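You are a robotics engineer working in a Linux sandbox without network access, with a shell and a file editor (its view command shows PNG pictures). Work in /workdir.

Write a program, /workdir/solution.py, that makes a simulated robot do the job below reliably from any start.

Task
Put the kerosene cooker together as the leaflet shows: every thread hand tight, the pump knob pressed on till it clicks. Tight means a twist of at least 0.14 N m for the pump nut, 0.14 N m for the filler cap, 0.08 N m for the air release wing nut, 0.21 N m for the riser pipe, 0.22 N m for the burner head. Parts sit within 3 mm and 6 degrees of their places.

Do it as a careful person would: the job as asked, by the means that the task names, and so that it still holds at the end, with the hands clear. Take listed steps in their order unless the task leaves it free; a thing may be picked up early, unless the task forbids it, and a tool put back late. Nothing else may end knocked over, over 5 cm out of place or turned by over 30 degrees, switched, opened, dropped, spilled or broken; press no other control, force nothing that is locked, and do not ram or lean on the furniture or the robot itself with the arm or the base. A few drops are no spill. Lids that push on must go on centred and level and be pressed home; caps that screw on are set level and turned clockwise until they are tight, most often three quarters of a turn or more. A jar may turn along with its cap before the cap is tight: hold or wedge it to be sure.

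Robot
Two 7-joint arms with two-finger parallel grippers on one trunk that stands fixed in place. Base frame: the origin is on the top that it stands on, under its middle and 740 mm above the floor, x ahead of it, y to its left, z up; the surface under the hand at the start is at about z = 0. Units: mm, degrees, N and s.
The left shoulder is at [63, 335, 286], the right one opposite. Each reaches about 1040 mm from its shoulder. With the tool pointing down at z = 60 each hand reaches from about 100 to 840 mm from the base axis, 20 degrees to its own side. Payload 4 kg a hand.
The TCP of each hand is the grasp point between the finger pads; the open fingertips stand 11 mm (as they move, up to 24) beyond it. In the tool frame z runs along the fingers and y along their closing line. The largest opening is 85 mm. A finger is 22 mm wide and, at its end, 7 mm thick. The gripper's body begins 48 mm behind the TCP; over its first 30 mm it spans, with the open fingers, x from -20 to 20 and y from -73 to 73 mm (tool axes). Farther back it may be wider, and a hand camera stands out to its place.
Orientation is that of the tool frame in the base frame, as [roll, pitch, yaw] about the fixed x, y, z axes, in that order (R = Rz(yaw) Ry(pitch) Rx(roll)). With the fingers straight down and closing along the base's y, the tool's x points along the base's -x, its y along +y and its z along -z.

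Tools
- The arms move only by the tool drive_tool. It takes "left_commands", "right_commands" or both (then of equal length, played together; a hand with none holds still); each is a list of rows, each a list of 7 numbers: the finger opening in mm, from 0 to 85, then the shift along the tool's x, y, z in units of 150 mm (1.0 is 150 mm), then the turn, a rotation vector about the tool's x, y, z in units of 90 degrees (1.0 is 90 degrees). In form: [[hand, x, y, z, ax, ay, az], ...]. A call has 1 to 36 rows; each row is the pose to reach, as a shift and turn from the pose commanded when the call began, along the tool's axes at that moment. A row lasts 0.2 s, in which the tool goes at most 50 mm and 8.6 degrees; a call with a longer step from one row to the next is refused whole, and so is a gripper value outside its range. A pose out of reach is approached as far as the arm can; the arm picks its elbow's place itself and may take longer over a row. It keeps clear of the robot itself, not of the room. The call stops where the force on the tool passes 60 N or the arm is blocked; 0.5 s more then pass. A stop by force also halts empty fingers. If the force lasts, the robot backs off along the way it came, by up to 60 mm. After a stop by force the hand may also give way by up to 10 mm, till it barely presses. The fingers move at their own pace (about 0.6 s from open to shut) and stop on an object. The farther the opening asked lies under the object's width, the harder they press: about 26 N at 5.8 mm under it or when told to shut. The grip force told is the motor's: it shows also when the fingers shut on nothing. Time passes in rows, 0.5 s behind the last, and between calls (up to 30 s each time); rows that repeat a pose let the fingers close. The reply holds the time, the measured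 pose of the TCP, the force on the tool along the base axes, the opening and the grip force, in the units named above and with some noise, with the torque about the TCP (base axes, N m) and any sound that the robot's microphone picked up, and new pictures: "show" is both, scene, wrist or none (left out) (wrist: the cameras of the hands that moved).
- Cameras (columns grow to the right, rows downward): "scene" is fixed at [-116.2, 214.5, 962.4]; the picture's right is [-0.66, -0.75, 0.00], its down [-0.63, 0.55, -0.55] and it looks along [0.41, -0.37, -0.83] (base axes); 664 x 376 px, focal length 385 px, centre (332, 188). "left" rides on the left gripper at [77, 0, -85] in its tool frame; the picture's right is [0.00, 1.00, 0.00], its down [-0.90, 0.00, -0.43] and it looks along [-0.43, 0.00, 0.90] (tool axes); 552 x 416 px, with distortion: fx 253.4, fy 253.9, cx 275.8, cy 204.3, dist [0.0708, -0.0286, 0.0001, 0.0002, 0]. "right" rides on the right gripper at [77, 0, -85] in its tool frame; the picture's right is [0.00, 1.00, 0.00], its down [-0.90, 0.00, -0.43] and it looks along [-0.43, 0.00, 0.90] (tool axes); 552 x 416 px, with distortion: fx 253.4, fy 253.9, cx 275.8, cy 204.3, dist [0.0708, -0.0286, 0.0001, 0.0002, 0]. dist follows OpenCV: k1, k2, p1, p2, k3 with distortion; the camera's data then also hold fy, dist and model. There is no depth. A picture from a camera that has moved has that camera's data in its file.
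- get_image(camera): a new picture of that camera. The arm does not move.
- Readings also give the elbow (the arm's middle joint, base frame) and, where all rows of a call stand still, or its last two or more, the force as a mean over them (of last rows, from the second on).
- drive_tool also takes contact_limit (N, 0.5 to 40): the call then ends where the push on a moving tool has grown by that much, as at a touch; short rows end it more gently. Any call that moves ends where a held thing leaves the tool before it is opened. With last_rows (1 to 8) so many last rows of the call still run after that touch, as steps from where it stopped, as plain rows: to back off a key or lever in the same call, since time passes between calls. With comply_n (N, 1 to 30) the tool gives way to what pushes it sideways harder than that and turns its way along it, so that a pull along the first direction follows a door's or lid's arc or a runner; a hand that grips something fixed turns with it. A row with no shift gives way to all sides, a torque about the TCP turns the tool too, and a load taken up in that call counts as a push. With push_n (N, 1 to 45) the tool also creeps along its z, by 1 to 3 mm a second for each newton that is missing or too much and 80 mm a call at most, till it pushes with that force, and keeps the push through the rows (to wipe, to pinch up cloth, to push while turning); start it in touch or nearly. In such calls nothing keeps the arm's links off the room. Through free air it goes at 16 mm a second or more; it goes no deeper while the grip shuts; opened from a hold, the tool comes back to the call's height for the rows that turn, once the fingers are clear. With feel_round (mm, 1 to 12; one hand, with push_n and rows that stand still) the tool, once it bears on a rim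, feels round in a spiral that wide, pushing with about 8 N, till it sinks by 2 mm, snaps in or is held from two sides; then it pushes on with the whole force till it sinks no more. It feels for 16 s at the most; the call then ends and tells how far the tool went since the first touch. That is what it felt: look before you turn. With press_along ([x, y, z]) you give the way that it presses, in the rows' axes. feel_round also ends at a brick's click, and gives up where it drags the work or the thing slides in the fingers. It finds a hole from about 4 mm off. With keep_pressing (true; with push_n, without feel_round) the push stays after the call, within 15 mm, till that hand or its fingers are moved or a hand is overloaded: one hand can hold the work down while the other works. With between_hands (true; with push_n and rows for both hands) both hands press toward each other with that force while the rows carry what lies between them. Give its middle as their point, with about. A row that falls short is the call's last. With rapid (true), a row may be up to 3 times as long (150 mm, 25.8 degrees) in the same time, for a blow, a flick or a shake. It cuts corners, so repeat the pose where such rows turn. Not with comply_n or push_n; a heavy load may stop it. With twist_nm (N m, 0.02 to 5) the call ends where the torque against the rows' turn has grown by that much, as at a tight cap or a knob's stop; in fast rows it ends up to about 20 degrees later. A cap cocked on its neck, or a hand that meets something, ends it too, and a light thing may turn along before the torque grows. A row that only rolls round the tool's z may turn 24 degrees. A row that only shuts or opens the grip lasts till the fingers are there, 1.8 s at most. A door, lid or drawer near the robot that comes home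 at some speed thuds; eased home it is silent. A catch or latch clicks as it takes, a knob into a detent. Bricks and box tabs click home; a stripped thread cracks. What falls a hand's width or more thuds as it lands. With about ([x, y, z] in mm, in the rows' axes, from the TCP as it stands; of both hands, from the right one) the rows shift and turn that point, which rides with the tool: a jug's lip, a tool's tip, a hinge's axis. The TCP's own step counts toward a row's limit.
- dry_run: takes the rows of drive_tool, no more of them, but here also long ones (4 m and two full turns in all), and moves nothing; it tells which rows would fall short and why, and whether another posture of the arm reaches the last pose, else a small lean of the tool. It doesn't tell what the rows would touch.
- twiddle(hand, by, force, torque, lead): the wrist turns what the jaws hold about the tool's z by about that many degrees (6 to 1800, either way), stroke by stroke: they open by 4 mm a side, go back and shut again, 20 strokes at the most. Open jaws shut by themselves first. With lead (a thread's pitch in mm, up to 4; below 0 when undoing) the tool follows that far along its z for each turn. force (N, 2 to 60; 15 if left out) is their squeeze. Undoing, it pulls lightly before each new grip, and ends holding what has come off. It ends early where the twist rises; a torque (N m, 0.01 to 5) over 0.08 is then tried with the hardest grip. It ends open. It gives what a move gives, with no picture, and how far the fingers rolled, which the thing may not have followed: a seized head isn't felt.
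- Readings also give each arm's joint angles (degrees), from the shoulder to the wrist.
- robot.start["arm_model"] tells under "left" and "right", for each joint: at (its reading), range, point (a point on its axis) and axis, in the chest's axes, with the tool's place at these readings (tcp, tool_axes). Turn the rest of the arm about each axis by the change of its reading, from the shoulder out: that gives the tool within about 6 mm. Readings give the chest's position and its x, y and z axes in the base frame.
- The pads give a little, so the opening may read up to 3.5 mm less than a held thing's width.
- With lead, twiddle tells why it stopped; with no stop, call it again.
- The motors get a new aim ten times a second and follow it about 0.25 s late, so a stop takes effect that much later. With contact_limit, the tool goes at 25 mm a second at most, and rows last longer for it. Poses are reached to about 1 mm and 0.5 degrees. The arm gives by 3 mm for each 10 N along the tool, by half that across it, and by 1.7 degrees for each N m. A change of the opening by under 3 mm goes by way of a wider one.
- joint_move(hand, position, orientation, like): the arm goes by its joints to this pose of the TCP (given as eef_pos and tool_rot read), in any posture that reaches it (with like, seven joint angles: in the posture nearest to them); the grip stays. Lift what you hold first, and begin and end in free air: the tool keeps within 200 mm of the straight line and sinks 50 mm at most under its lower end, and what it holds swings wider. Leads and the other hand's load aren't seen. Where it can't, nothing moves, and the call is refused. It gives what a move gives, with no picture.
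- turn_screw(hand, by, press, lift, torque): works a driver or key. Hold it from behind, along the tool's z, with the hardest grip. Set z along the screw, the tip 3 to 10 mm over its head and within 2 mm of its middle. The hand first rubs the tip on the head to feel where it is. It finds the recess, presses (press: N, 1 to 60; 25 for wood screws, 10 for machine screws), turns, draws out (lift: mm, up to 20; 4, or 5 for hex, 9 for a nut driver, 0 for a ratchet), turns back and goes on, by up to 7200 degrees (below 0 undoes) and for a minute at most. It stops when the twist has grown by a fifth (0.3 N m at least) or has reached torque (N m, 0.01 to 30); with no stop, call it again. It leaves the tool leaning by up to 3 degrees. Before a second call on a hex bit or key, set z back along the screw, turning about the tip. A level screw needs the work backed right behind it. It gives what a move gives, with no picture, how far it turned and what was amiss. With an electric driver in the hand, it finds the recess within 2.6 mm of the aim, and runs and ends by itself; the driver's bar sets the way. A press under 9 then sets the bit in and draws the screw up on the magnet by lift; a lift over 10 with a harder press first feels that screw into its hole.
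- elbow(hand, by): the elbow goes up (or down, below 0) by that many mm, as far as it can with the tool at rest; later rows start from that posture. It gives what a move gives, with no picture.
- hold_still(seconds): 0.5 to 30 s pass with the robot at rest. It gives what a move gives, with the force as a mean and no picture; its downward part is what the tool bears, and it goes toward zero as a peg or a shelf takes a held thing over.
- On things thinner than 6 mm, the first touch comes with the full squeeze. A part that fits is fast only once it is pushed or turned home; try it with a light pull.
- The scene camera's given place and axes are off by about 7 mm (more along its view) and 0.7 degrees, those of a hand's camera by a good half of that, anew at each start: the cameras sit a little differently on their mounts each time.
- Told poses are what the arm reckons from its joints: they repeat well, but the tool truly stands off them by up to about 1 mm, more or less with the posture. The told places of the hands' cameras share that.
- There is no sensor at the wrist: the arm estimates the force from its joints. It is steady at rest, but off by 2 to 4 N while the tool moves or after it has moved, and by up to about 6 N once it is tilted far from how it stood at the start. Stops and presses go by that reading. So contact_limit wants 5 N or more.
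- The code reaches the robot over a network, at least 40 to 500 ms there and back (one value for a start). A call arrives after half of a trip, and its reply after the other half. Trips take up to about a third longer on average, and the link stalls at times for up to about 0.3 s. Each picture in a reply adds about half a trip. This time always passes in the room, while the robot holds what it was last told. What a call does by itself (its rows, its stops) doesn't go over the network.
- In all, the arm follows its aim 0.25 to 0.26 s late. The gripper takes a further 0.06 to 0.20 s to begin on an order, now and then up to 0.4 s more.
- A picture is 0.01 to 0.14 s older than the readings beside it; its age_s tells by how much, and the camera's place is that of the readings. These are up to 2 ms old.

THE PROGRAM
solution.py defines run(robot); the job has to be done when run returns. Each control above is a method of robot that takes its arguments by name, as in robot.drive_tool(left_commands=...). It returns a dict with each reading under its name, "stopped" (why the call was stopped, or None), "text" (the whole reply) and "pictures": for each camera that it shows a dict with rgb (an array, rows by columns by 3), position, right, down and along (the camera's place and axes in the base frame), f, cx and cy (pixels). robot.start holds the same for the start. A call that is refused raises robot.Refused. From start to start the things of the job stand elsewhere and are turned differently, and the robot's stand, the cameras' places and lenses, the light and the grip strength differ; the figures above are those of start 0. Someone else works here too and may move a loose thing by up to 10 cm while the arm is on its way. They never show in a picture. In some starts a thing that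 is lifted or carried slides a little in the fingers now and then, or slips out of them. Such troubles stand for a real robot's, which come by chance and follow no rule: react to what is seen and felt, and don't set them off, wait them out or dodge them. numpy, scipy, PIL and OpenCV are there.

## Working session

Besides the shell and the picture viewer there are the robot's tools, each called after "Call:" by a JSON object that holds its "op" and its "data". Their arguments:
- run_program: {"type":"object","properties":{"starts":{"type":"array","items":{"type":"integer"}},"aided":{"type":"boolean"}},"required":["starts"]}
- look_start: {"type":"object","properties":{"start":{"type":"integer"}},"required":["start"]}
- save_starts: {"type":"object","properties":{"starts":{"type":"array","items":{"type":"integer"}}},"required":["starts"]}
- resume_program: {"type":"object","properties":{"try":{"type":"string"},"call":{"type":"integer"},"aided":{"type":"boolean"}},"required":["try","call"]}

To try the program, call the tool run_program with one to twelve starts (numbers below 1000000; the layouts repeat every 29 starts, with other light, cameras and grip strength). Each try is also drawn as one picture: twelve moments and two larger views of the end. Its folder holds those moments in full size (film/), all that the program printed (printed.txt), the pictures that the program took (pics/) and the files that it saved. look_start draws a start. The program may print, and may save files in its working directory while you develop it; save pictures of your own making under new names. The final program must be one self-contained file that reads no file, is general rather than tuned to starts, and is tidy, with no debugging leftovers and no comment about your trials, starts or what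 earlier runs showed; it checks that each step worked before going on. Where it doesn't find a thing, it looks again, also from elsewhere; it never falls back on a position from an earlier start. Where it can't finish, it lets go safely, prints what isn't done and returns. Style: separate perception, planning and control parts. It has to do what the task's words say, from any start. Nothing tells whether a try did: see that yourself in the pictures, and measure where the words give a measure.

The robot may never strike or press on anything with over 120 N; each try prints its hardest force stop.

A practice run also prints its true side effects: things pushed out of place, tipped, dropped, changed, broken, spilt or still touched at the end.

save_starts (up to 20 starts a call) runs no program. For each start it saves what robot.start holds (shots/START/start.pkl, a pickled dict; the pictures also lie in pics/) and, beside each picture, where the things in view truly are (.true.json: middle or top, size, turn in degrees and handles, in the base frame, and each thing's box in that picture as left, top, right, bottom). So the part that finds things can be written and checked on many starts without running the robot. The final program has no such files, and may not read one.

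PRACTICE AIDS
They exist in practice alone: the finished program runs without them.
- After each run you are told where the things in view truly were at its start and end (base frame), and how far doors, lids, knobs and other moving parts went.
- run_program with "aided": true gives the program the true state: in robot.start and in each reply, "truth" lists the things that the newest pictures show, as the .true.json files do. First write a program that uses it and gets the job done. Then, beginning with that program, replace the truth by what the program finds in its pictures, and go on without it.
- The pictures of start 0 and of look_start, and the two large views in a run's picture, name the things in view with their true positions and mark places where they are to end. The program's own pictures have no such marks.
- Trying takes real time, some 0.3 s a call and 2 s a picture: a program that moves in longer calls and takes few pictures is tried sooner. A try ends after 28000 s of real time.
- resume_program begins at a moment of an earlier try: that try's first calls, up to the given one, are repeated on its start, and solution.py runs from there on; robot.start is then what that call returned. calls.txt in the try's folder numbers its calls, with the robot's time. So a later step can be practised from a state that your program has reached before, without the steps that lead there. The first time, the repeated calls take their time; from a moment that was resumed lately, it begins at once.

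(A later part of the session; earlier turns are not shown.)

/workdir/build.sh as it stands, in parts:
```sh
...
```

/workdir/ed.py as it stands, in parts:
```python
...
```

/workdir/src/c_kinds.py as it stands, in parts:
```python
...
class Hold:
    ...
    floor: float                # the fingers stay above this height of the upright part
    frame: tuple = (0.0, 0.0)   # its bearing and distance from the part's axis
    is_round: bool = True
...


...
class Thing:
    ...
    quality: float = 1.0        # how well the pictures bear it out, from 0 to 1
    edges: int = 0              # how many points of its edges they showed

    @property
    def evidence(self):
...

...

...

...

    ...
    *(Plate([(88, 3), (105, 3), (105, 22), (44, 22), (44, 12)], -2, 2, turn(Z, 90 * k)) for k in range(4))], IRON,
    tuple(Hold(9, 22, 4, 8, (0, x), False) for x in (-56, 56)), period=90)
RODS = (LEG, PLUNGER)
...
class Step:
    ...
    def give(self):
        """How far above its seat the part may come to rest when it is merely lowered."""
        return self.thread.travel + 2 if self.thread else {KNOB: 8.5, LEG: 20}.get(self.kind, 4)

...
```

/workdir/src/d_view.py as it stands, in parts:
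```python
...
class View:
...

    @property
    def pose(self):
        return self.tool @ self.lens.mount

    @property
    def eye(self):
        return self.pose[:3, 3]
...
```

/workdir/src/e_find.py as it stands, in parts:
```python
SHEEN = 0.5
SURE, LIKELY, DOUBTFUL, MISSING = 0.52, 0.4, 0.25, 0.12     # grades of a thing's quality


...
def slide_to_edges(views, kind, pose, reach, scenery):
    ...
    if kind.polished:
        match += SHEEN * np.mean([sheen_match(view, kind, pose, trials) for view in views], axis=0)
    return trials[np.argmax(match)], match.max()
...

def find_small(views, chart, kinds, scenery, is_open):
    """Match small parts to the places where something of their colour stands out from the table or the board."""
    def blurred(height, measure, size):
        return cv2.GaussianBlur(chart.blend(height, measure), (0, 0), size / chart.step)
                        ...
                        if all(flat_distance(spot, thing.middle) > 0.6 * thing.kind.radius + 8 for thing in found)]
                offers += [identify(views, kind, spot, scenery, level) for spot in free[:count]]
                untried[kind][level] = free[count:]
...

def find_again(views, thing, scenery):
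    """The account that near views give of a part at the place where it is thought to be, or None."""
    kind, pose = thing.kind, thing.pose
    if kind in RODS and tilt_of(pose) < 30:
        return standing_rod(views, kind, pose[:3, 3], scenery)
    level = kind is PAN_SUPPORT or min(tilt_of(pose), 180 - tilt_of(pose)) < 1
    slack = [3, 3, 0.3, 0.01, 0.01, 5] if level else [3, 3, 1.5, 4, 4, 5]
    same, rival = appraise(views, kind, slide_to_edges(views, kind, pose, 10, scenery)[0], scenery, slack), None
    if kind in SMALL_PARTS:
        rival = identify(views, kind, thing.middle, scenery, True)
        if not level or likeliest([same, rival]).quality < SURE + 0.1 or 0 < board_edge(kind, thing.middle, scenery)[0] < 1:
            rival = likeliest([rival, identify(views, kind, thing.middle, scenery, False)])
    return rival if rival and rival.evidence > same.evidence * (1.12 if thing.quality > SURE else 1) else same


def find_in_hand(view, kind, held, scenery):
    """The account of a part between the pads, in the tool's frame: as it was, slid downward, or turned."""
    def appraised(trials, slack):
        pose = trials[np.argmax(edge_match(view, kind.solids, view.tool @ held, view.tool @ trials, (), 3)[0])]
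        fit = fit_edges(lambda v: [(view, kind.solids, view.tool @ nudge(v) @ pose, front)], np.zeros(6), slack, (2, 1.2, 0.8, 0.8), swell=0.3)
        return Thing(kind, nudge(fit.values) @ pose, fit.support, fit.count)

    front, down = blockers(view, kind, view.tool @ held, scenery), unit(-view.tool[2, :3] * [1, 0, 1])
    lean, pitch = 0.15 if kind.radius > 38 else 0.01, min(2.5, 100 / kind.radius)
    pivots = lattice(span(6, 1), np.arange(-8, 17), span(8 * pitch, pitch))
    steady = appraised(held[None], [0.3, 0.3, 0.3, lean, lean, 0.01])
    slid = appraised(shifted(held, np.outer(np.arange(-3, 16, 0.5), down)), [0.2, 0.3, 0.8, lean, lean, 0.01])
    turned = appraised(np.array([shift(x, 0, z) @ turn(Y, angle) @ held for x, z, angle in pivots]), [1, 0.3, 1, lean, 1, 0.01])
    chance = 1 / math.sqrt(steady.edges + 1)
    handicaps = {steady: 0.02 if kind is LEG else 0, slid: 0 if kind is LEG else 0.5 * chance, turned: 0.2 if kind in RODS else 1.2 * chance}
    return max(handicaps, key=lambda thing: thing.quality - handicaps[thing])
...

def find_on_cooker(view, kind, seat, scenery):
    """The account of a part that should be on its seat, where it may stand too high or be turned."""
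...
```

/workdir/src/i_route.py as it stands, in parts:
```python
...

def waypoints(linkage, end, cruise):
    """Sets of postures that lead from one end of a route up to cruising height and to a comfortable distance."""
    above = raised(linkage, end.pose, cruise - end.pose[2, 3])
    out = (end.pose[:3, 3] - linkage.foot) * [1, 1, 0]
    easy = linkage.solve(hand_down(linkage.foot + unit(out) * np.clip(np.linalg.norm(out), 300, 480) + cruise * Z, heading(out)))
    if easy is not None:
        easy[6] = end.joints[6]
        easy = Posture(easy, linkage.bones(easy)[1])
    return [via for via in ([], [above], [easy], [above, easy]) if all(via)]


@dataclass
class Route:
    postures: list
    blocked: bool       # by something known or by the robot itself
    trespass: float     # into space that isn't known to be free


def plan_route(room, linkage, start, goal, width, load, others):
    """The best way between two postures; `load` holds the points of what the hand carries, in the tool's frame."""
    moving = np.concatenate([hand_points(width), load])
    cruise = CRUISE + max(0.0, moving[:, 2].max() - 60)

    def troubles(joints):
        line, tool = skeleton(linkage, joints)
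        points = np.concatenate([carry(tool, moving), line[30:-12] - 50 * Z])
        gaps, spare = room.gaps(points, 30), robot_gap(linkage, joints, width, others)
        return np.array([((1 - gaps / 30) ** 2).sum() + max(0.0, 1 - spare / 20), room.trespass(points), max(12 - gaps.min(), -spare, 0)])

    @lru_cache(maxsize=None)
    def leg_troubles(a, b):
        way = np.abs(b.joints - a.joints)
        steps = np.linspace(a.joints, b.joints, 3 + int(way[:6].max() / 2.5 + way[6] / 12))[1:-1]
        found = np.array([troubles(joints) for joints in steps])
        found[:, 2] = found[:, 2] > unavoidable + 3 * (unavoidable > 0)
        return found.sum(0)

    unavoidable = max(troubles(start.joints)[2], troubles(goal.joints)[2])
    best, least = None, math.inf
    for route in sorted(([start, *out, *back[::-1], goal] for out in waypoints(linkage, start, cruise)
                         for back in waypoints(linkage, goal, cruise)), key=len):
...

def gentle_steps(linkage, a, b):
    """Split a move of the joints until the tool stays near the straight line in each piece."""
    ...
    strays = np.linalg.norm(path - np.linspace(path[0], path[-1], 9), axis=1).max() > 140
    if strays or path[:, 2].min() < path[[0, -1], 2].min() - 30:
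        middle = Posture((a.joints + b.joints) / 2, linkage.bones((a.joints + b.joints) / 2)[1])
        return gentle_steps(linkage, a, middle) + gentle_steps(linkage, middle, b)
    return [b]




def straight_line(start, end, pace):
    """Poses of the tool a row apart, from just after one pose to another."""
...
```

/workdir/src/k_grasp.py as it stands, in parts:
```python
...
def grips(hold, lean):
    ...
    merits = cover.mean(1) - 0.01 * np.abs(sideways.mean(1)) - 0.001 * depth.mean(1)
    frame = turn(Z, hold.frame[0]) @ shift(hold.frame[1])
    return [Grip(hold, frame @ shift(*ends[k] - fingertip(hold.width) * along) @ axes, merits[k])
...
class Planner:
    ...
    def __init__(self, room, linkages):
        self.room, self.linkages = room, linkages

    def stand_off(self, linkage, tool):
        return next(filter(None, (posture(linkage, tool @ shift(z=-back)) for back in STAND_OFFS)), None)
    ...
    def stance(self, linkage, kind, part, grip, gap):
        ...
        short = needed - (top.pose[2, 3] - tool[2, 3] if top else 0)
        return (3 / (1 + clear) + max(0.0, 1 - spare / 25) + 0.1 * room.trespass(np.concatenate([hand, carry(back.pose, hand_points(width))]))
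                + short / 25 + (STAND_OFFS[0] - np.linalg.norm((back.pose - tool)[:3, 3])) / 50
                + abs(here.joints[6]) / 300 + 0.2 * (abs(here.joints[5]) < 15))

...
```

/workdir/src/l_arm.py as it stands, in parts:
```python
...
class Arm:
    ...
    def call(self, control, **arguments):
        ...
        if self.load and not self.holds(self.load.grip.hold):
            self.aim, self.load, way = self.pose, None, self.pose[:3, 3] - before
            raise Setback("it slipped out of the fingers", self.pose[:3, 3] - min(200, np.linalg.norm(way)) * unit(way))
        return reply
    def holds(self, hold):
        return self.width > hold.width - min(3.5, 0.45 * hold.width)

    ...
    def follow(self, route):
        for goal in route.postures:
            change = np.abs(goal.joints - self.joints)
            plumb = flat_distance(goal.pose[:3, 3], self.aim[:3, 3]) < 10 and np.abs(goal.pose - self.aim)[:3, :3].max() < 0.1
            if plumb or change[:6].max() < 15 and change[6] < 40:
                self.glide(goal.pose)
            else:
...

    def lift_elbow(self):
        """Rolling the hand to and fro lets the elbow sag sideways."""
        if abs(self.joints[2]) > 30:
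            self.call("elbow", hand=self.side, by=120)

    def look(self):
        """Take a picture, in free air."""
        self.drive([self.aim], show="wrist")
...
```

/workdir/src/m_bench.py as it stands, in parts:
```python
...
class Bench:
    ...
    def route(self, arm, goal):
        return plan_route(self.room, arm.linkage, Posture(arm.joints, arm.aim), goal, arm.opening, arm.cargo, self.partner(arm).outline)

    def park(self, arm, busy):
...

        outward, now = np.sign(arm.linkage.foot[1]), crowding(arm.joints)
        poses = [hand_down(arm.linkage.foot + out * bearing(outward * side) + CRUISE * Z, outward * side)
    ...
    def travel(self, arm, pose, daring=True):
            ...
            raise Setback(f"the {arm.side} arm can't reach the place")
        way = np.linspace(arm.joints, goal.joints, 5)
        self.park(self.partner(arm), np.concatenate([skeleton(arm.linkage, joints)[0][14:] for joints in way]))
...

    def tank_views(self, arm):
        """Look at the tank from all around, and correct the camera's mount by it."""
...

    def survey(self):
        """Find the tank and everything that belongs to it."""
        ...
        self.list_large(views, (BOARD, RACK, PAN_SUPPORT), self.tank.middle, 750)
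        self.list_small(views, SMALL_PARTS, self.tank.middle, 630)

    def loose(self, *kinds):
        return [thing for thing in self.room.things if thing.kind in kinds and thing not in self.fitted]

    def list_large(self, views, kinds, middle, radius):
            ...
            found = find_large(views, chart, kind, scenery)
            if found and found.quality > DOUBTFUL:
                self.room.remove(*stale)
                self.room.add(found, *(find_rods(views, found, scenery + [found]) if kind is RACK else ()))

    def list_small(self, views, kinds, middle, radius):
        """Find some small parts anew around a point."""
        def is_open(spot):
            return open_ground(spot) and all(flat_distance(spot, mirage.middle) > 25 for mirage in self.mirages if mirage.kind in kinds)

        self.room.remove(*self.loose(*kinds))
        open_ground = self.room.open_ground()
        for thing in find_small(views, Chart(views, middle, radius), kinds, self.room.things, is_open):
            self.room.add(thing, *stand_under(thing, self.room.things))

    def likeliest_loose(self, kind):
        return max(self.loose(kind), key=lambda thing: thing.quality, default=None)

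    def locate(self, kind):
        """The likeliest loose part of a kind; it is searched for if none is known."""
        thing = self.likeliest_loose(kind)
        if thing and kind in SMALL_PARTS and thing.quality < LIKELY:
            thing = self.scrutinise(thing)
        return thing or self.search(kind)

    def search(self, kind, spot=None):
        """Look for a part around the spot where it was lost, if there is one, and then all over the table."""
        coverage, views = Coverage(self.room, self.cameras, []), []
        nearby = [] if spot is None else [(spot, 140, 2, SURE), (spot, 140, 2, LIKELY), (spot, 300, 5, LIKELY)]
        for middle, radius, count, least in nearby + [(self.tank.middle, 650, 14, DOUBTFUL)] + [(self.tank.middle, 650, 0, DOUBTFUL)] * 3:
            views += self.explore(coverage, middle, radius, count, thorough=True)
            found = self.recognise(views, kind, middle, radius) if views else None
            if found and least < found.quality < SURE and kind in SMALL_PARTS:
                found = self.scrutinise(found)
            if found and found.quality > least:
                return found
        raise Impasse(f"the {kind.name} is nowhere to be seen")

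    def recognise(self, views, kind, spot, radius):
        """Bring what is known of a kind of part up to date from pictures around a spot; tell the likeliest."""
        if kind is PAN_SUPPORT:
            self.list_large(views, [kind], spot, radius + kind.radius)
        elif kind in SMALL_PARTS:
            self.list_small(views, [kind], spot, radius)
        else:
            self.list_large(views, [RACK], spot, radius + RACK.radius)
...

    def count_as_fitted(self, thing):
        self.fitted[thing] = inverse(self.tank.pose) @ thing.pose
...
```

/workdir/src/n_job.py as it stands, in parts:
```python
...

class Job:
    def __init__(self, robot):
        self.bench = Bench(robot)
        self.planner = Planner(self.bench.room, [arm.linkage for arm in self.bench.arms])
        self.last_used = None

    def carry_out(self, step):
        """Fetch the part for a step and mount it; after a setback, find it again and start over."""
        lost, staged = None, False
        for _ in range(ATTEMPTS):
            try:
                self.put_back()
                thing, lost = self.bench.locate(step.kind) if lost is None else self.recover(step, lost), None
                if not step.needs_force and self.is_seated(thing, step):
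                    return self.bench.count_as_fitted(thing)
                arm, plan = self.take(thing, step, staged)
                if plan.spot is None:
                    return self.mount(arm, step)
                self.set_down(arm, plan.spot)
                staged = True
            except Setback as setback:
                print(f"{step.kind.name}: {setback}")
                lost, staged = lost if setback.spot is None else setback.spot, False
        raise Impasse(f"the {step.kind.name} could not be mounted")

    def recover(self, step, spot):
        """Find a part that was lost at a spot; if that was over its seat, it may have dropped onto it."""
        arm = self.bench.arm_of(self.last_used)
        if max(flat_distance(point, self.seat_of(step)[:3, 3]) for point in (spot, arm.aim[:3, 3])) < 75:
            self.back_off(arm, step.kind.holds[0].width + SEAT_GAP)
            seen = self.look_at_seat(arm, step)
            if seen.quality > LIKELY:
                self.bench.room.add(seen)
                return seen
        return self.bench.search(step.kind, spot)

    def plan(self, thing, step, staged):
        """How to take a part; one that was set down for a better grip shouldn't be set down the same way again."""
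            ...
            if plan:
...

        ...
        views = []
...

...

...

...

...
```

```bash
cd /workdir; cat > ed2.py <<'E'
from ed import *
# 1 pan support
sub('c_kinds', "frame: tuple = (0.0, 0.0)   # its bearing and distance from the part's axis", "frame: tuple = (0, 0)       # its bearing, and how far along its y it lies from the part's axis")
sub('c_kinds', "tuple(Hold(9, 22, 4, 8, (0, x), False) for x in (-56, 56)), period=90)", "tuple(Hold(12, 22, 61, 8, (0, y), False) for y in (-74.5, 74.5)), period=90)")
sub('k_grasp', "frame = turn(Z, hold.frame[0]) @ shift(hold.frame[1])", "frame = turn(Z, hold.frame[0]) @ shift(y=hold.frame[1])")
sub('e_find', "[0.3, 0.3, 0.3, lean, lean, 0.01])", "[0.3, 0.3, 0.3, lean, lean, lean])")
sub('e_find', "[0.2, 0.3, 0.8, lean, lean, 0.01])", "[0.2, 0.3, 0.8, lean, lean, lean])")
sub('e_find', "[1, 0.3, 1, lean, 1, 0.01])", "[1, 0.3, 1, lean, 1, lean])")
sub('l_arm', "hold.width - min(3.5, 0.45 * hold.width)", "hold.width - min(4.5, 0.45 * hold.width)")

# 2 routes
between('i_route', "def waypoints(", "def gentle_steps(", '''def waypoints(linkage, end, cruise):
    """Sets of postures that lead from one end of a route up or back, and on to a comfortable place at cruising height."""
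    above = raised(linkage, end.pose, cruise - end.pose[2, 3])
    behind = posture(linkage, end.pose @ shift(z=-100)) if end.pose[2, 2] > -0.94 else None
    out = (end.pose[:3, 3] - linkage.foot) * [1, 1, 0]
    easy = linkage.solve(hand_down(linkage.foot + unit(out) * np.clip(np.linalg.norm(out), 300, 480) + cruise * Z, heading(out)))
    if easy is not None:
        easy[6] = end.joints[6]
        easy = Posture(easy, linkage.bones(easy)[1])
    return [via for via in ([], [above], [behind], [easy], [above, easy], [behind, easy]) if all(via)]


def goes_straight(a, b):
    """Whether the tool is led along a line between two postures, rather than swung by the joints."""
    way, change = (b.pose - a.pose)[:3, 3], np.abs(b.joints - a.joints)
    parallel = np.abs(b.pose - a.pose)[:3, :3].max() < 0.1 and change.max() < 90
    return parallel and (math.hypot(*way[:2]) < 10 or np.linalg.norm(way) < 110) or change[:6].max() < 15 and change[6] < 40


def passage(linkage, a, b):
    """The postures at short intervals between two others."""
    change, way = np.abs(b.joints - a.joints), inverse(a.pose) @ b.pose
    for share in np.linspace(0, 1, 4 + int(change[:6].max() / 2.5 + change[6] / 12))[1:-1]:
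        joints = a.joints + share * (b.joints - a.joints)
        yield Posture(joints, a.pose @ nudge(share * np.r_[way[:3, 3], rotation_vector(way)]) if goes_straight(a, b) else linkage.bones(joints)[1])


@dataclass
class Route:
    postures: list
    blocked: bool       # by something known or by the robot itself
    trespass: float     # how much farther than its start it leads into space that isn't known to be free


def plan_route(room, linkage, start, goal, width, load, others):
    """The best way between two postures; `load` holds the points of what the hand carries, in the tool's frame."""
    moving = np.concatenate([hand_points(width), load])
    cruise = CRUISE + max(0.0, moving[:, 2].max() - 60)

    @lru_cache(maxsize=None)
    def margins(here):
        """The gaps to things and to the robot, and what they and any trespass cost."""
        points = np.concatenate([carry(here.pose, moving), skeleton(linkage, here.joints)[0][30:-12] - 50 * Z])
        gaps, spare, trespass = room.gaps(points, 30), robot_gap(linkage, here.joints, width, others), room.trespass(points)
        return np.array([gaps.min(), spare, trespass, ((1 - gaps / 30) ** 2).sum() + max(0.0, 1 - spare / 20) + 0.3 * trespass])

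    @lru_cache(maxsize=None)
    def troubles(a, b):
        """How often a leg is blocked, how far it trespasses, and its cost; near an end it may be as tight as that is."""
        gaps, spares, trespasses, costs = np.array([margins(here) for here in passage(linkage, a, b)]).T
        gap, spare = np.min([(30, 0), *(margins(end)[:2] for end in (a, b) if end in (start, goal))], axis=0) - 3
        blocked = (gaps < np.clip(gap, 0 if goes_straight(a, b) else 6, 12)) | (spares < min(spare, -15))
        return np.array([blocked.sum(), np.maximum(0, trespasses - margins(start)[2]).sum(), costs.sum() + 1000 * blocked.sum() + 0.3])

    best, least = None, math.inf
    for out, back in itertools.product(waypoints(linkage, start, cruise), waypoints(linkage, goal, cruise)):
        legs, total = list(itertools.pairwise([start, *out, *back[::-1], goal])), np.zeros(3)
        for leg in legs:
            total += troubles(*leg) if total[2] + 0.3 < least else math.inf
        if total[2] < least:
            best, least = Route([step for leg in legs for step in gentle_steps(linkage, *leg)], total[0] > 0, total[1]), total[2]
    return best


''')
sub('i_route', "    if strays or path[:, 2].min() < path[[0, -1], 2].min() - 30:", "    if not goes_straight(a, b) and (strays or path[:, 2].min() < path[[0, -1], 2].min() - 30):")
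sub('i_route', "    return [b]\n\n\n\n\n", "    return [b]\n\n\n")
between('l_arm', "            change = np.abs(goal.joints - self.joints)", "                self.glide(goal.pose)", "            if goes_straight(self.posture, goal):\n")
sub('l_arm', '''    @property
    def outline(self):''', '''    @property
    def posture(self):
        return Posture(self.joints, self.aim)

    @property
    def outline(self):''')
between('l_arm', "    def lift_elbow(self):", "    def look(self):", '''    def lift_elbow(self):
        """Rolling the hand to and fro lets the elbow sag sideways; bring it back on top, clear of the work."""
        if abs(self.joints[2]) > 30:
            self.glide((raised(self.linkage, self.aim, CRUISE - self.aim[2, 3]) or self.posture).pose)
            self.call("elbow", hand=self.side, by=300)

''')
sub('m_bench', "plan_route(self.room, arm.linkage, Posture(arm.joints, arm.aim), goal,", "plan_route(self.room, arm.linkage, arm.posture, goal,")
sub('m_bench', "        outward, now = np.sign", "        arm.lift_elbow()\n        outward, now = np.sign")
sub('m_bench', "        way = np.linspace(arm.joints, goal.joints, 5)", "        arm.lift_elbow()\n        way = np.linspace(arm.joints, goal.joints, 5)")
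sub('n_job', "        arm.lift_elbow()\n", "")
# 5 slips
sub('l_arm', '''            self.aim, self.load, way = self.pose, None, self.pose[:3, 3] - before
            raise Setback("it slipped out of the fingers", self.pose[:3, 3] - min(200, np.linalg.norm(way)) * unit(way))''',
'''            self.aim, way, hold, self.load = self.pose, self.pose[:3, 3] - before, self.load.grip.hold, None
            self.grip(hold.width + SEAT_GAP)
            raise Setback("it slipped out of the fingers", self.pose[:3, 3] - min(200, np.linalg.norm(way)) * unit(way))''')
E
python ed2.py; cat pre.py; sed -n 96,165p runs/019_start25/log.txt | cut -c1-220
```

```text
for _f in ['a_head','b_shapes','c_hand','c_kinds','d_view','e_calib','e_find','f_kin','g_room','i_route','j_survey','k_grasp','l_arm','m_bench','n_job']: exec(open(f'src/{_f}.py').read())
exec(open('dev.py').read())
np.set_printoptions(precision=2,suppress=True,linewidth=170)
def load(run):
    S=pickle.load(open(f'runs/{run}/shots.pkl','rb')); lenses={}; out=[]
    for s in S:
        p=dict(s['picture'])
        if p['rgb'].ndim<3: p['rgb']=cv2.imdecode(p['rgb'],1)
        lens=lenses.setdefault(s['side'],Lens(s['mount']))
        v=View(p,lens,s['tool'],s['width']).mask_fingers(); v.tag=s['tag']; v.side=s['side']; v.truth=s['truth']; out.append(v)
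    for h,l in lenses.items(): l.learn_table([v for v in out if v.side==h and v.tag=='first'] or [v for v in out if v.side==h])
    return out
def show_map(a,shape=Room.SHAPE,top=320):
    im=cv2.applyColorMap(np.clip(a.reshape(shape)/top*255,0,255).astype(np.uint8),cv2.COLORMAP_TURBO)
    return cv2.resize(im[::-1,::-1],None,fx=2,fy=2,interpolation=cv2.INTER_NEAREST)

KINDS={k.name:k for k in globals().copy().values() if isinstance(k,Kind)}; KINDS['cooker tank']=TANK
def truths(vs):
    T={}
    for v in vs:
        for t in v.truth or []:
            if t['name'] in KINDS: T[(t['name'],tuple(t['centre']))]=t
    return list(T.values())
def verdict(th,T):
    if th is None: return 'NONE'
    c=[t for t in T if KINDS[t['name']] is th.kind]
    if not c: return f'{th.kind.name[:9]} q{th.quality:.2f} ?'
    t=min(c,key=lambda t:flat_distance(t['centre'],th.middle)); d=np.linalg.norm(th.middle-t['centre']); dt=tilt_of(th.pose)-t['tilt']
    dy=wrapped(heading(th.pose[:3,0])-t['yaw']+(90 if th.kind is BOARD else 0),th.kind.period) if th.kind.period else 0
    return f"{th.kind.name[-9:]} q{th.quality:.2f} d{d:.0f}"+(f' TILT{tilt_of(th.pose):.0f}/{t["tilt"]}' if t['tilt'] or abs(dt)>3 else '')+(f' yaw{dy:.0f}' if abs(dy)>1.5 else '')
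def load_cal(r):
    al=load(r); sc,m=pickle.load(open(f'runs/{r}/large.pkl','rb'))
    for v in al: v.lens.mount=m[v.side]
    return al,[Thing(KINDS[n],p) for n,p in sc]
 485.7 #130   plan ('R', np.float64(3.8), 'lean 35', None) 1.4s
 504.9 #132   went right [ 238.9 -332.8  188.8] 1 tres 0.0 [-13.  20.  -1. 120.  -6.  75.  -5.]
 505.7 #133   find_again v52 p plunger q0.36 n46 [ 166.6 -302.7   46. ] t3.3 moved [-2.4  0.4 -0. ] [([169.0, -303.0, 46.0], 0)] 0.1s
 505.7 #133 SETBACK it isn't where it was seen [ 169.  -303.2   46. ] confirm<take
 505.7 #133 SEARCH pump plunger [ 169.  -303.2   46. ]
 511.0 #134   went right [  60.  -749.9  335. ] 1 tres 0.0 [-90.  15.   0.  84.  -0.  81.   0.]
 517.0 #136   went left [ 109.1 -137.3  315. ] 2 tres 0.0 [82. 22. -3. 77.  1. 81. 79.]
 526.9 #138   went left [ 251.5 -196.1  315. ] 1 tres 0.0 [ 71.  36.   2.  55.  -1.  89. -79.]
 527.7 #139   large od holder q0.49 n459 [ 162.  -198.5   20. ] t0.0 0.3s
 527.7 #139   rods ['p plunger q0.40 n74 [ 169.5 -302.6   46. ] t0.0', 'ooker leg q0.51 n199 [ 166.1 -251.5  105.5] t0.4', 'ooker leg q0.50 n204 [ 161.9 -199.   105.6] t0.2', 'ooker leg q0.56 n202 [ 156.5 -147.3  105.5] 
 527.7 #139   lying p plunger q0.11 n124 [ 310.7 -199.1    5.6] t93.0 0.7s
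 541.9 #140   went left [ 251.5 -196.1  315. ] 1 tres 0.0 [ 68.  36.  -5.  55.   3.  89. 148.]
 558.7 #142   went left [ 251.5 -196.1  315. ] 1 tres 0.0 [  71.   36.    2.   55.   -1.   89. -149.]
 559.6 #143   large od holder q0.59 n918 [ 161.8 -199.5   20. ] t0.0 0.4s
 559.6 #143   rods ['p plunger q0.43 n147 [ 169.9 -303.1   46. ] t0.1', 'ooker leg q0.54 n406 [ 165.6 -251.4  105.6] t0.2', 'ooker leg q0.53 n414 [ 162.  -199.5  105.6] t0.2', 'ooker leg q0.58 n415 [ 157.6 -147.7  105.6]
 559.6 #143   lying p plunger q0.25 n144 [ 198.4 -270.1    6.1] t92.5 1.3s
 559.6 #143   plan ('R', np.float64(3.8), 'lean 35', None) 1.5s
 573.3 #145   went left [272.1 118.  335. ] 1 tres 0.0 [ 44.  -1.  -0. 103.  -0.  78.   0.]
 577.5 #146   went right [ 236.4 -341.6  188.3] 1 tres 0.0 [-17.  20.   0. 120.  -8.  74.  -8.]
 578.3 #147   find_again v57 p plunger q0.42 n47 [ 170.5 -304.3   46. ] t1.3 moved [ 0.6 -1.2 -0. ] [([169.0, -303.0, 46.0], 0)] 0.1s
 580.6 #149   find_again v58 p plunger q0.48 n104 [ 169.5 -303.6   46. ] t0.5 moved [-0.9  0.7  0. ] [([169.0, -303.0, 46.0], 0)] 0.1s
 583.5 #150   probe 10 False left 0.9 part  [0.8, -3.0, -1.7]
 587.8 #152   lifted 5.9 22.9 [41.  -0.  73.7]
 590.4 #153   went right [ 377.5 -391.5  221.9] 1 tres 0.0 [-13.  34.  -1.  88.  -1.  94.  -2.]
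 591.2 #154   find_in_hand v59 q0.52 n115 d[-1.4 -0.2 -1.8] r[ 0.1  0.  -0. ] at [ 369.  -389.5  180.3] [([368.0, -389.0, 178.0], 0)] 0.3s
 591.2 #154   find_cooker v59 q0.49 n408 d[-0.8 -0.8 -0. ] at [ 355.6 -442.7    0. ] 76.6 [([356.0, -442.0, 57.0], 0, 77.0)] 0.1s
 593.8 #156   find_in_hand v60 q0.59 n112 d[-1.5  0.  -2.3] r[-0. -0.  0.] at [ 368.1 -390.   163.3] [([367.0, -390.0, 158.0], 0)] 0.3s
 593.8 #156   find_cooker v60 q0.47 n429 d[-0.2  0.2  0. ] at [ 355.4 -442.5    0. ] 76.7 [([356.0, -442.0, 57.0], 0, 77.0)] 0.1s
 597.9 #158   went right [ 376.2 -392.1  216.8] 2 tres 0.0 [-12.  34.  -1.  88.  -1.  93.  -1.]
 598.7 #159   find_in_hand v61 q0.58 n113 d[-0.   0.1 -0. ] r[-0. -0.  0.] at [ 368.1 -389.9  177.5] [([367.0, -390.0, 172.0], 0)] 0.3s
 598.7 #159   find_cooker v61 q0.47 n420 d[ 0.3  0.1 -0. ] at [ 355.7 -442.4   -0. ] 76.7 [([356.0, -442.0, 57.0], 0, 77.0)] 0.1s
 601.2 #161   find_in_hand v62 q0.61 n114 d[-0.1  0.  -0. ] r[-0. -0.  0.] at [ 367.5 -390.2  159.9] [([367.0, -390.0, 155.0], 0)] 0.3s
 601.2 #161   find_cooker v62 q0.46 n445 d[0.2 0.1 0.1] at [ 355.8 -442.3    0. ] 76.6 [([356.0, -442.0, 57.0], 0, 77.0)] 0.1s
 607.1 #163   probe 6 True left 11.5 part [ 369.3 -389.7   83.3] [0.6, -1.6, -2.1]
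 614.2 #166   probe 6 True left 11.4 part [ 367.7 -389.1   83.4] [-1.1, -1.6, -1.3]
 621.1 #169   probe 6 True left 11.5 part [ 370.5 -390.4   83.2] [2.3, -1.9, -1.3]
 628.0 #172   probe 6 True left 11.7 part [ 366.3 -388.9   83.3] [0.2, -1.0, -1.3]
 635.0 #175   probe 6 True left 11.5 part [ 372.3 -390.6   83.5] [1.4, -0.1, -1.3]
 640.2 #178   went right [ 376.7 -391.9  216.8] 2 tres 0.0 [-12.  34.   0.  88.  -1.  93.  -1.]
 641.0 #179   find_in_hand v63 q0.56 n113 d[ 0.1 -0.   0. ] r[ 0.  0. -0.] at [ 369.  -389.2  177.6] [([367.0, -389.0, 173.0], 3)] 0.3s
 641.0 #179   find_cooker v63 q0.47 n416 d[ 0.1 -0.  -0.1] at [ 356.  -442.4   -0. ] 76.6 [([356.0, -442.0, 57.0], 0, 77.0)] 0.1s
 643.6 #181   find_in_hand v64 q0.63 n110 d[-1.  -0.  -1.6] r[ 0. -0. -0.] at [ 368.6 -390.2  162.1] [([366.0, -390.0, 155.0], 3)] 0.3s
 643.6 #181   find_cooker v64 q0.45 n444 d[-0.2 -0.1  0.1] at [ 355.8 -442.5    0. ] 76.6 [([356.0, -442.0, 57.0], 0, 77.0)] 0.1s
 646.4 #183   probe 6 True left 51.4 part [ 370.4 -390.   119.2] [2.9, -1.8, -1.0]
 649.3 #186   probe 6 True left 51.7 part [ 367.1 -389.8  119.6] [0.9, -1.0, -0.8]
 652.3 #189   probe 6 True left 51.3 part [ 370.8 -390.7  119.3] [-0.3, -0.8, -2.3]
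 655.2 #192   probe 6 True left 51.5 part [ 366.1 -389.5  119.5] [2.4, -1.5, -2.2]
 661.7 #195   probe 6 True left 17.0 part [ 373.  -390.9   85. ] [1.3, -1.7, -1.4]
 667.0 #198   went right [ 376.5 -392.   215. ] 2 tres 0.0 [-12.  34.   1.  88.  -1.  93.  -1.]
 667.8 #199   find_in_hand v65 q0.52 n111 d[ 0. -0.  0.] r[ 0.  0. -0.] at [ 368.9 -390.3  177.4] [([366.0, -389.0, 171.0], 3)] 0.3s
 667.8 #199   find_cooker v65 q0.47 n425 d[-0.  -0.2 -0. ] at [ 355.8 -442.7   -0. ] 76.6 [([356.0, -442.0, 57.0], 0, 77.0)] 0.1s
 670.2 #201   find_in_hand v66 q0.58 n110 d[-0.6  0.  -0.9] r[-0. -0. -0.] at [ 368.9 -390.2  161.9] [([366.0, -389.0, 154.0], 3)] 0.3s
 670.2 #201   find_cooker v66 q0.44 n450 d[ 0.   0.1 -0. ] at [ 355.8 -442.6   -0. ] 76.5 [([356.0, -442.0, 57.0], 0, 77.0)] 0.1s
 672.8 #203   probe 6 True left 52.6 part [ 368.4 -390.4  119.9] [-0.7, -0.1, -0.9]
 690.0 #204   felt [ 379.4 -390.9  193.2] {'stopped': None, "right joints allow a turn about the tool's z of": [230.0, -240.0], 'the right tool went since the first touch': [3.0, 1.2, -2.4]}
 691.2 #205   probe 6 True left 45.3 part [ 371.3 -389.1  117.3] [1.5, -0.5, -2.3]
 695.7 #208   went right [ 376.5 -392.1  213.9] 2 tres 0.0 [-11.  34.   1.  89.  -1.  93.  -1.]
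 696.6 #209   find_in_hand v67 q0.54 n109 d[-1.8 -0.1 -2.7] r[ 0. -0. -0.] at [ 367.  -391.3  181. ] [([364.0, -391.0, 173.0], 7)] 0.3s
 696.6 #209   find_cooker v67 q0.47 n430 d[ 0.  0. -0.] at [ 355.8 -442.5   -0. ] 76.5 [([356.0, -442.0, 57.0], 0, 77.0)] 0.1s
 699.0 #211   find_in_hand v68 q0.51 n109 d[-0.2 -0.2 -0. ] r[ 0. -0. -0.] at [ 368.8 -389.6  161. ] [([366.0, -389.0, 153.0], 7)] 0.3s
 699.0 #211   find_cooker v68 q0.45 n452 d[ 0.2 -0.1  0.1] at [ 356.  -442.6    0. ] 76.6 [([356.0, -442.0, 57.0], 0, 77.0)] 0.1s
 701.8 #213   probe 6 True left 51.9 part [ 369.7 -389.8  118.6] [-0.2, -1.3, -2.6]
 719.2 #214   felt [ 379.4 -389.5  185.5] {'stopped': None, "right joints allow a turn about the tool's z of": [240.0, -240.0], 'the right tool went since the first touch': [3.2, 2.5, -2.5]}
 720.5 #215   probe 6 True left 41.0 part [ 371.7 -387.3  113. ] [1.3, -1.5, -1.3]
 721.5 #216 SETBACK it doesn't go on None insert<mount
 726.6 #218   went right [ 176.7 -307.7  123.6] 2 tres 0.0 [-13.  24.   0. 136. -11.  55.  -7.]
 727.4 #219   find_in_hand v69 q0.60 n96 d[-11.4   0.2   5.2] r[-0.  -4.6  0. ] at [ 161.1 -299.    93.1] [([166.0, -302.0, 91.0], 12)] 0.3s
 733.6 #221   probe 6 True left 8.3 part [ 170.  -303.5    7.9] [-1.4, -3.2, -1.9]
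 735.9 #223   plan ('R', np.float64(3.8), 'lean 35', None) 1.4s
 740.3 #225   went right [ 236.3 -340.7  188.6] 1 tres 0.0 [-15.  20.   3. 120.  -8.  75.  -8.]
```

```bash
cd /workdir; cat > ed2.py <<'E'
from ed import *
sub('c_kinds', "{KNOB: 8.5, LEG: 20}", "{KNOB: 8.5, PLUNGER: 20, LEG: 20}")
sub('c_kinds', "    edges: int = 0              # how many points of its edges they showed\n", "    edges: int = 0              # how many points of its edges they showed\n    views: tuple = ()           # the near views among them\n")
sub('c_kinds', '''    @property
    def evidence(self):''', '''    @property
    def is_level(self):
        return min(tilt_of(self.pose), 180 - tilt_of(self.pose)) < 1

    @property
    def evidence(self):''')
sub('e_find', '''SHEEN = 0.5
SURE, LIKELY, DOUBTFUL, MISSING = 0.52, 0.4, 0.25, 0.12     # grades of a thing's quality
''', '''SURE, LIKELY, FAIR, DOUBTFUL, MISSING = 0.52, 0.4, 0.33, 0.25, 0.13     # grades of a thing's quality
''')
sub('e_find', "match += SHEEN * np.mean", "match += 0.5 * np.mean")
sub('e_find', '''def find_small(views, chart, kinds, scenery, is_open):
    """Match small parts to the places where something of their colour stands out from the table or the board."""
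''', '''def find_small(views, chart, kinds, scenery, is_open, mirages):
    """Match small parts to the places where something of their colour stands out from the table or the board.

    A match counts for less where a mirage of its kind was seen before."""
    def account(kind, spot, level):
        thing = identify(views, kind, spot, scenery, level)
        if thing:
            thing.quality *= 0.7 ** sum(mirage.kind is kind and flat_distance(mirage.middle, thing.middle) < 35 for mirage in mirages)
        return thing

''')
sub('e_find', "offers += [identify(views, kind, spot, scenery, level) for spot in free[:count]]", "offers += [account(kind, spot, level) for spot in free[:count]]")
between('e_find', "def find_again(", "def find_in_hand(", '''def find_again(views, thing, scenery):
    """The account that near views give of a part at the place where it is thought to be, or None."""
    kind, pose = thing.kind, thing.pose
    if kind in RODS and tilt_of(pose) < 30:
        return standing_rod(views, kind, pose[:3, 3], scenery)
    slack = [3, 3, 0.3, 0.01, 0.01, 5] if thing.is_level or kind is PAN_SUPPORT else [3, 3, 1.5, 4, 4, 5]
    same, rival = appraise(views, kind, slide_to_edges(views, kind, pose, 10, scenery)[0], scenery, slack), None
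    if kind in SMALL_PARTS:
        rival = identify(views, kind, thing.middle, scenery, True)
        if not thing.is_level or likeliest([same, rival]).quality < SURE + 0.1 or 0 < board_edge(kind, thing.middle, scenery)[0] < 1:
            rival = likeliest([rival, identify(views, kind, thing.middle, scenery, False)])
    return rival if rival and rival.evidence > same.evidence * (1 + 0.7 * np.clip(thing.quality - LIKELY, 0, 0.35)) else same


def follow_up(view, thing, scenery):
    """The part as a new near view shows it, along with the earlier ones unless it was moved since; None if it is gone."""
    views = (*thing.views[-3:], view)
    seen = find_again(views, thing, scenery)
    if seen and thing.views:
        latest = appraise([view], thing.kind, seen.pose, scenery, [0.5, 0.5, 0.3, 0.01, 0.01, 0.01]).quality
        alone = find_again([view], thing, scenery) if latest < LIKELY else None
        if latest < MISSING or alone and alone.quality > max(LIKELY, 1.8 * latest):
            seen, views = alone, (view,)
    unmoved = bool(seen) and np.linalg.norm(seen.middle - thing.middle) < 4
    if not seen or seen.quality < LIKELY - unmoved * (0.05 + 0.1 * thing.quality):
        return None
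    return Thing(seen.kind, seen.pose, max(seen.quality, unmoved * thing.quality), seen.edges, views)


''')
sub('e_find', "np.arange(-3, 16, 0.5), down", "np.arange(0 if kind in RODS else -3, 16, 0.5), down")
between('e_find', "def find_on_cooker(", "", '''def find_on_cooker(views, kind, seat, scenery):
    """The account of a part that should be on its seat, where it may stand too high or be turned."""
    def matches_at(pose):
        trials = shifted(pose, lattice([0], [0], np.arange(17.0)))
        sums, counts = zip(*(edge_match(view, kind.solids, pose, trials, blockers(view, kind, seat, scenery), 3) for view in views))
        return sum(sums) / (sum(counts) + 10)

    turned = [seat @ turn(Z, spin) for spin in (span(90, 10) if kind.period == 180 else [0])]
    matches = np.array([matches_at(pose) for pose in turned])
    spin, lift = np.unravel_index(np.argmax(matches), matches.shape)
    home, high = (appraise(views, kind, pose, scenery, [0.7, 0.7, 1, 1, 1, 4], pivot=(0, 0, 0))
                  for pose in (turned[np.argmax(matches[:, :2].max(1))], shift(z=lift) @ turned[spin]))
    return high if high.quality > 1.15 * home.quality + 0.03 else home


''')

# planner
sub('k_grasp', "        self.room, self.linkages = room, linkages\n", "        self.room, self.linkages = room, linkages\n        self.shunned = []   # the arms and poses of the tool with which an attempt has failed\n")
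sub('k_grasp', '''        return (3 / (1 + clear) + max''', '''        distrust = sum((3 if arm is linkage else 1.5) * max(0.0, 1 - pose_gap(tool, pose, 200) / 400) for arm, pose in self.shunned)
        return (3 / (1 + clear) + max''')
sub('k_grasp', "+ 0.2 * (abs(here.joints[5]) < 15))", "+ 0.2 * (abs(here.joints[5]) < 15) + distrust)")

# bench
between('m_bench', "    def tank_views(", "    def survey(", '''    def views_around(self, point, height, arms=None):
        """Pictures of a point from up to three sides, each taken only when it is asked for."""
        def effort(arm):
            return abs(flat_distance(arm.linkage.foot, point) - 450) + 0.4 * flat_distance(arm.aim[:3, 3], point)

        sides = []
        for arm, rise in itertools.product(arms or sorted(self.arms, key=effort), (0, 90)):
            out = (point - arm.linkage.foot) * [1, 1, 0]
            stand = arm.linkage.foot + unit(out) * np.clip(np.linalg.norm(out), 260, 640) + (height + rise) * Z
            rolls = sorted((-120, 0, 120), key=lambda roll: abs(roll + arm.joints[6] * arm.linkage.signs[6]))
            for side in heading(out) + np.array(rolls) if flat_distance(stand, point) < 130 else ():
                view = all(abs(wrapped(side - other)) > 65 for other in sides) and self.view_from(arm, hand_down(stand, side))
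                if view:
                    sides.append(side)
                    yield view

    def tank_views(self, arm):
        """Look at the tank from all around, and correct the camera's mount by it."""
        views = list(self.views_around(self.tank.middle, 175, [arm]))
        if len(views) > 1:
            self.tank.pose = calibrate_on_tank(views, self.tank.pose, self.room.apart_from(self.tank))
        return views

''')
sub('m_bench', '''        self.list_small(views, SMALL_PARTS, self.tank.middle, 630)
''', '''        self.list_small(views, SMALL_PARTS, self.tank.middle, 630)
        for thing in sorted(self.loose(*SMALL_PARTS), key=lambda thing: -thing.quality):
            self.settle(views, thing.kind, self.tank.middle, 630)
''')
sub('m_bench', "            if found and found.quality > DOUBTFUL:\n                self.room.remove(*stale)", "            if found and found.quality > np.clip(0.8 * max((thing.quality for thing in stale), default=0), DOUBTFUL, LIKELY):\n                self.room.remove(*stale)")
between('m_bench', "    def list_small(", "    def count_as_fitted(", '''    def list_small(self, views, kinds, middle, radius):
        """Find some small parts anew around a point."""
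        self.room.remove(*self.loose(*kinds))
        for thing in find_small(views, Chart(views, middle, radius), kinds, self.room.things, self.room.open_ground(), self.mirages):
            self.room.add(thing, *stand_under(thing, self.room.things))

    def likeliest_loose(self, kind):
        return max(self.loose(kind), key=lambda thing: thing.quality, default=None)

    def replace(self, thing, seen):
        """Put a new account of a part in the place of the old; without one, the old was a mirage."""
        self.room.remove(thing)
        if seen:
            self.room.add(seen)
        else:
            self.mirages.append(thing)
        return seen

    def scrutinise(self, thing):
        """Look at a doubtful part from near by; tell it if it proves real."""
        views, seen = (), thing
        for view in self.views_around(thing.middle, 130):
            views += (view,)
            seen = find_again(views, thing, self.room.apart_from(thing))
            if seen.quality > SURE and seen.is_level or len(views) > 1 and not 0.2 < seen.quality < SURE:
                break
        return self.replace(thing, Thing(seen.kind, seen.pose, seen.quality, seen.edges, views) if seen.quality > FAIR else None)

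    def settle(self, views, kind, middle, radius):
        """The small part that was listed from some pictures; if a near look refutes it, the next best takes its place."""
        for _ in range(3):
            thing = self.likeliest_loose(kind)
            if not thing or thing.quality > SURE and thing.is_level or self.scrutinise(thing):
                return self.likeliest_loose(kind)
            self.list_small(views, [kind], middle, radius)
        return None

    def recognise(self, views, kind, middle, radius):
        """The part of a kind that pictures around a point show, or None."""
        if kind in SMALL_PARTS:
            self.list_small(views, [kind], middle, radius)
            return self.settle(views, kind, middle, radius)
        self.list_large(views, [RACK if kind in RODS else kind], middle, radius + RACK.radius)
        lying = kind in RODS and find_lying_rod(views, Chart(views, middle, radius + kind.radius), kind, self.room.things)
        if lying and lying.quality > LIKELY:
            self.room.remove(*(rod for rod in self.loose(kind) if overlap(rod, lying) and tilt_of(rod.pose) > 30))
            self.room.add(lying)
            return lying
        found = self.likeliest_loose(kind)
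        if found and found.quality > (DOUBTFUL if kind in RODS else LIKELY) and flat_distance(found.middle, middle) < radius + kind.radius:
            return found
        return None

    def search(self, kind, spot=None):
        """Look for a part around the spot where it was lost, if there is one, and then all over the table."""
        coverage, views, stages = Coverage(self.room, self.cameras, []), [], [(self.tank.middle, 650, 12), (self.tank.middle, 800, 8)]
        if spot is not None:
            views, stages = list(itertools.islice(self.views_around(spot, 210), 2)), [(spot, 150, 0), (spot, 330, 5), *stages]
        for middle, radius, count in stages:
            views += self.explore(coverage, middle, radius, count, thorough=True)
            found = views and self.recognise(views, kind, middle, radius)
            if found:
                return found
        raise Impasse(f"the {kind.name} is nowhere to be seen")

    def confirm(self, arm, thing):
        """The part as it shows from a hand that is closing in on it."""
        seen = self.replace(thing, follow_up(self.look(arm), thing, self.room.apart_from(thing)))
        if not seen:
            raise Setback("it isn't where it was seen", thing.middle)
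        return seen

''')

# job
between('n_job', "class Job:", "    def plan(self", '''class Job:
    def __init__(self, robot):
        self.bench = Bench(robot)
        self.planner = Planner(self.bench.room, [arm.linkage for arm in self.bench.arms])
        self.arm, self.goal = self.bench.arms[0], self.bench.arms[0].aim    # the arm that worked last, and where it was sent

    def carry_out(self, step):
        """Fetch the part for a step and mount it; after a setback, find it again and start over."""
        lost, staged, self.planner.shunned = None, False, []
        for _ in range(ATTEMPTS):
            try:
                self.put_back(self.arm)
                thing, lost = self.locate(step, lost), None
                if not step.needs_force and self.is_seated(thing, step):
                    return self.bench.count_as_fitted(thing)
                plan = self.take(thing, step, staged)
                if plan.spot is None:
                    return self.mount(self.arm, step)
                self.set_down(self.arm, plan.spot)
                staged = True
            except Setback as setback:
                print(f"{step.kind.name}: {setback}")
                self.planner.shunned.append((self.arm.linkage, self.goal))
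                lost, staged = lost if setback.spot is None else setback.spot, False
        raise Impasse(f"the {step.kind.name} could not be mounted")

    def approach(self, arm, pose):
        self.arm, self.goal = arm, pose
        self.bench.travel(arm, pose)

    def locate(self, step, lost):
        """Find the part for a step; one that was lost at a spot over its seat may have dropped onto that."""
        if lost is None:
            return self.bench.likeliest_loose(step.kind) or self.bench.search(step.kind)
        if max(flat_distance(point, self.seat_of(step)[:3, 3]) for point in (lost, self.goal[:3, 3])) < 50 + step.kind.radius:
            self.back_off(self.arm, step.kind.holds[0].width + SEAT_GAP)
            seen = self.inspect_seat(self.arm, step)
            if seen.quality > FAIR:
                self.bench.room.add(seen)
                return seen
        return self.bench.search(step.kind, lost)

''')
sub('n_job', "most_tilt, self.last_used)", "most_tilt, self.arm.linkage)")
between('n_job', "    def take(self", "        held = inverse(arm.pose) @ part", '''    def take(self, thing, step, staged):
        """Close in on a part, looking at it on the way, and lift it; tell the plan."""
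        for allowed in (6, 6, 9, 12):
            plan = self.plan(thing, step, staged)
            arm, part = self.bench.arm_of(plan.linkage), plan.part
            self.approach(arm, self.planner.stand_off(arm.linkage, part @ plan.grip.pose).pose, plan.grip.hold.width + PICK_GAP)
            for nearer in (False, True):
                if nearer:
                    arm.glide(part @ plan.grip.pose @ shift(z=-45))
                thing = self.bench.confirm(arm, thing)
                part = turned_like(thing.kind, thing.pose, plan.part)
                if pose_gap(part, plan.part, thing.kind.radius) > allowed:
                    break
            else:
                self.lift(arm, thing, part, plan.grip)
                return plan
        raise Setback("the pictures of it don't agree")

    def lift(self, arm, thing, part, grip):
        tool, opening = part @ grip.pose, arm.opening
        arrived = not arm.probe(tool, 10, pace=5) or pose_gap(arm.pose, tool, 0) < 2
        if arrived:
            arm.grip(grip.hold.width - SQUEEZE)
        if not arrived or not arm.holds(grip.hold) or arm.width > grip.hold.width + 2.5:
            arm.grip(opening)
            arm.glide(tool @ shift(z=-60))
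            self.bench.replace(thing, None)
            raise Setback("the fingers didn't close on it" if arrived else "the hand met something on the way to it", thing.middle)
''')
sub('n_job', '''            self.approach(arm, self.planner.stand_off(arm.linkage, part @ plan.grip.pose).pose, plan.grip.hold.width + PICK_GAP)
''', '''            self.approach(arm, self.planner.stand_off(arm.linkage, part @ plan.grip.pose).pose)
            arm.grip(plan.grip.hold.width + PICK_GAP)
''')
sub('n_job', "        self.bench.travel(arm, shift(z=45) @ spot @ inverse(load.held))", "        self.approach(arm, shift(z=45) @ spot @ inverse(load.held))")
between('n_job', "    def put_back(self", "    def align(self", '''    def put_back(self, arm):
        """Return what a failed attempt has left in a hand, turning the hand as it was when it took it."""
        load = arm.load
        if load:
            spot = pose_of(load.origin[:3, 3], (load.origin @ load.grip.pose @ load.held)[:3, :3])
            lowest = [carry(pose, load.kind.hull)[:, 2].min() for pose in (load.origin, spot)]
            self.set_down(arm, shift(z=lowest[0] - lowest[1]) @ spot)

    def mount(self, arm, step):
        opening = arm.load.grip.hold.width + SEAT_GAP
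        spin, sweep = self.insert(arm, step)
        screwing = step.thread and Screwing(arm, step, spin, sweep)
        if screwing:
            screwing.tighten()
        elif step.needs_force:
            self.click_home(arm)
        self.back_off(arm, opening)
        above, opening, seen = arm.aim, arm.opening, self.inspect_seat(arm, step)
        seated = self.is_seated(seen, step)
        if screwing and seen.quality > LIKELY and not seated:
            self.approach(arm, above)
            arm.grip(opening)
            screwing.undo()
        if not step.needs_force and (seen.quality < DOUBTFUL or seen.quality > FAIR and not seated):
            raise Setback("it doesn't sit in its place", seen.middle)
        self.bench.count_as_fitted(seen if seen.quality > LIKELY and seated else Thing(step.kind, self.seat_of(step) @ turn(Z, spin)))

''')
sub('n_job', "            self.bench.travel(arm, tool(HOVER))", "            self.approach(arm, tool(HOVER))")
between('n_job', "    def look_at_seat(self", "                if self.bench.tank:", '''    def inspect_seat(self, arm, step):
        """The part as it sits on the cooker; while there is doubt, look at it from other sides too."""
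        room, expected, views = self.bench.room, Thing(step.kind, self.seat_of(step)), []
        others = self.bench.views_around(expected.middle, step.seat + step.kind.height + 70, [arm])
        room.add(expected)
        try:
            for view in itertools.chain([arm.look().mask_fingers()], others):
                views.append(view)
                self.bench.sight_cooker(view, [expected.body])
                seen = find_on_cooker(views, step.kind, self.seat_of(step), room.apart_from(expected))
                if seen.quality > FAIR and self.is_seated(seen, step):
                    break
        finally:
            room.remove(expected)
        return seen

    def stand_clear(self):
        """Put down what a hand still holds, and take both hands away from the work."""
        for arm in self.bench.arms:
            try:
                self.put_back(arm)
''')
E
python ed2.py; ./build.sh trace.py; grep -n "last_used\|look_at_seat\|verify\|\.locate" src/*.py trace.py
```

```text
2414 solution.py
src/j_survey.py:9:        self.stands, self.last_used = [], None
src/j_survey.py:22:        self.counts, self.last_used = self.counts + self.covered(view), linkage
src/j_survey.py:34:        gains = [worth @ covered * (1.5 if linkage is self.last_used else 1) for linkage, _, covered in self.stands]
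src/k_grasp.py:157:    def choose(self, thing, step, tank, most_tilt, last_used):
src/k_grasp.py:171:            direct = abs(lean) / (2.5 if step.thread else 4 if 0 in tilts else 12) + 0.5 * (linkage is not last_used)
src/n_job.py:25:                thing, lost = self.locate(step, lost), None
```

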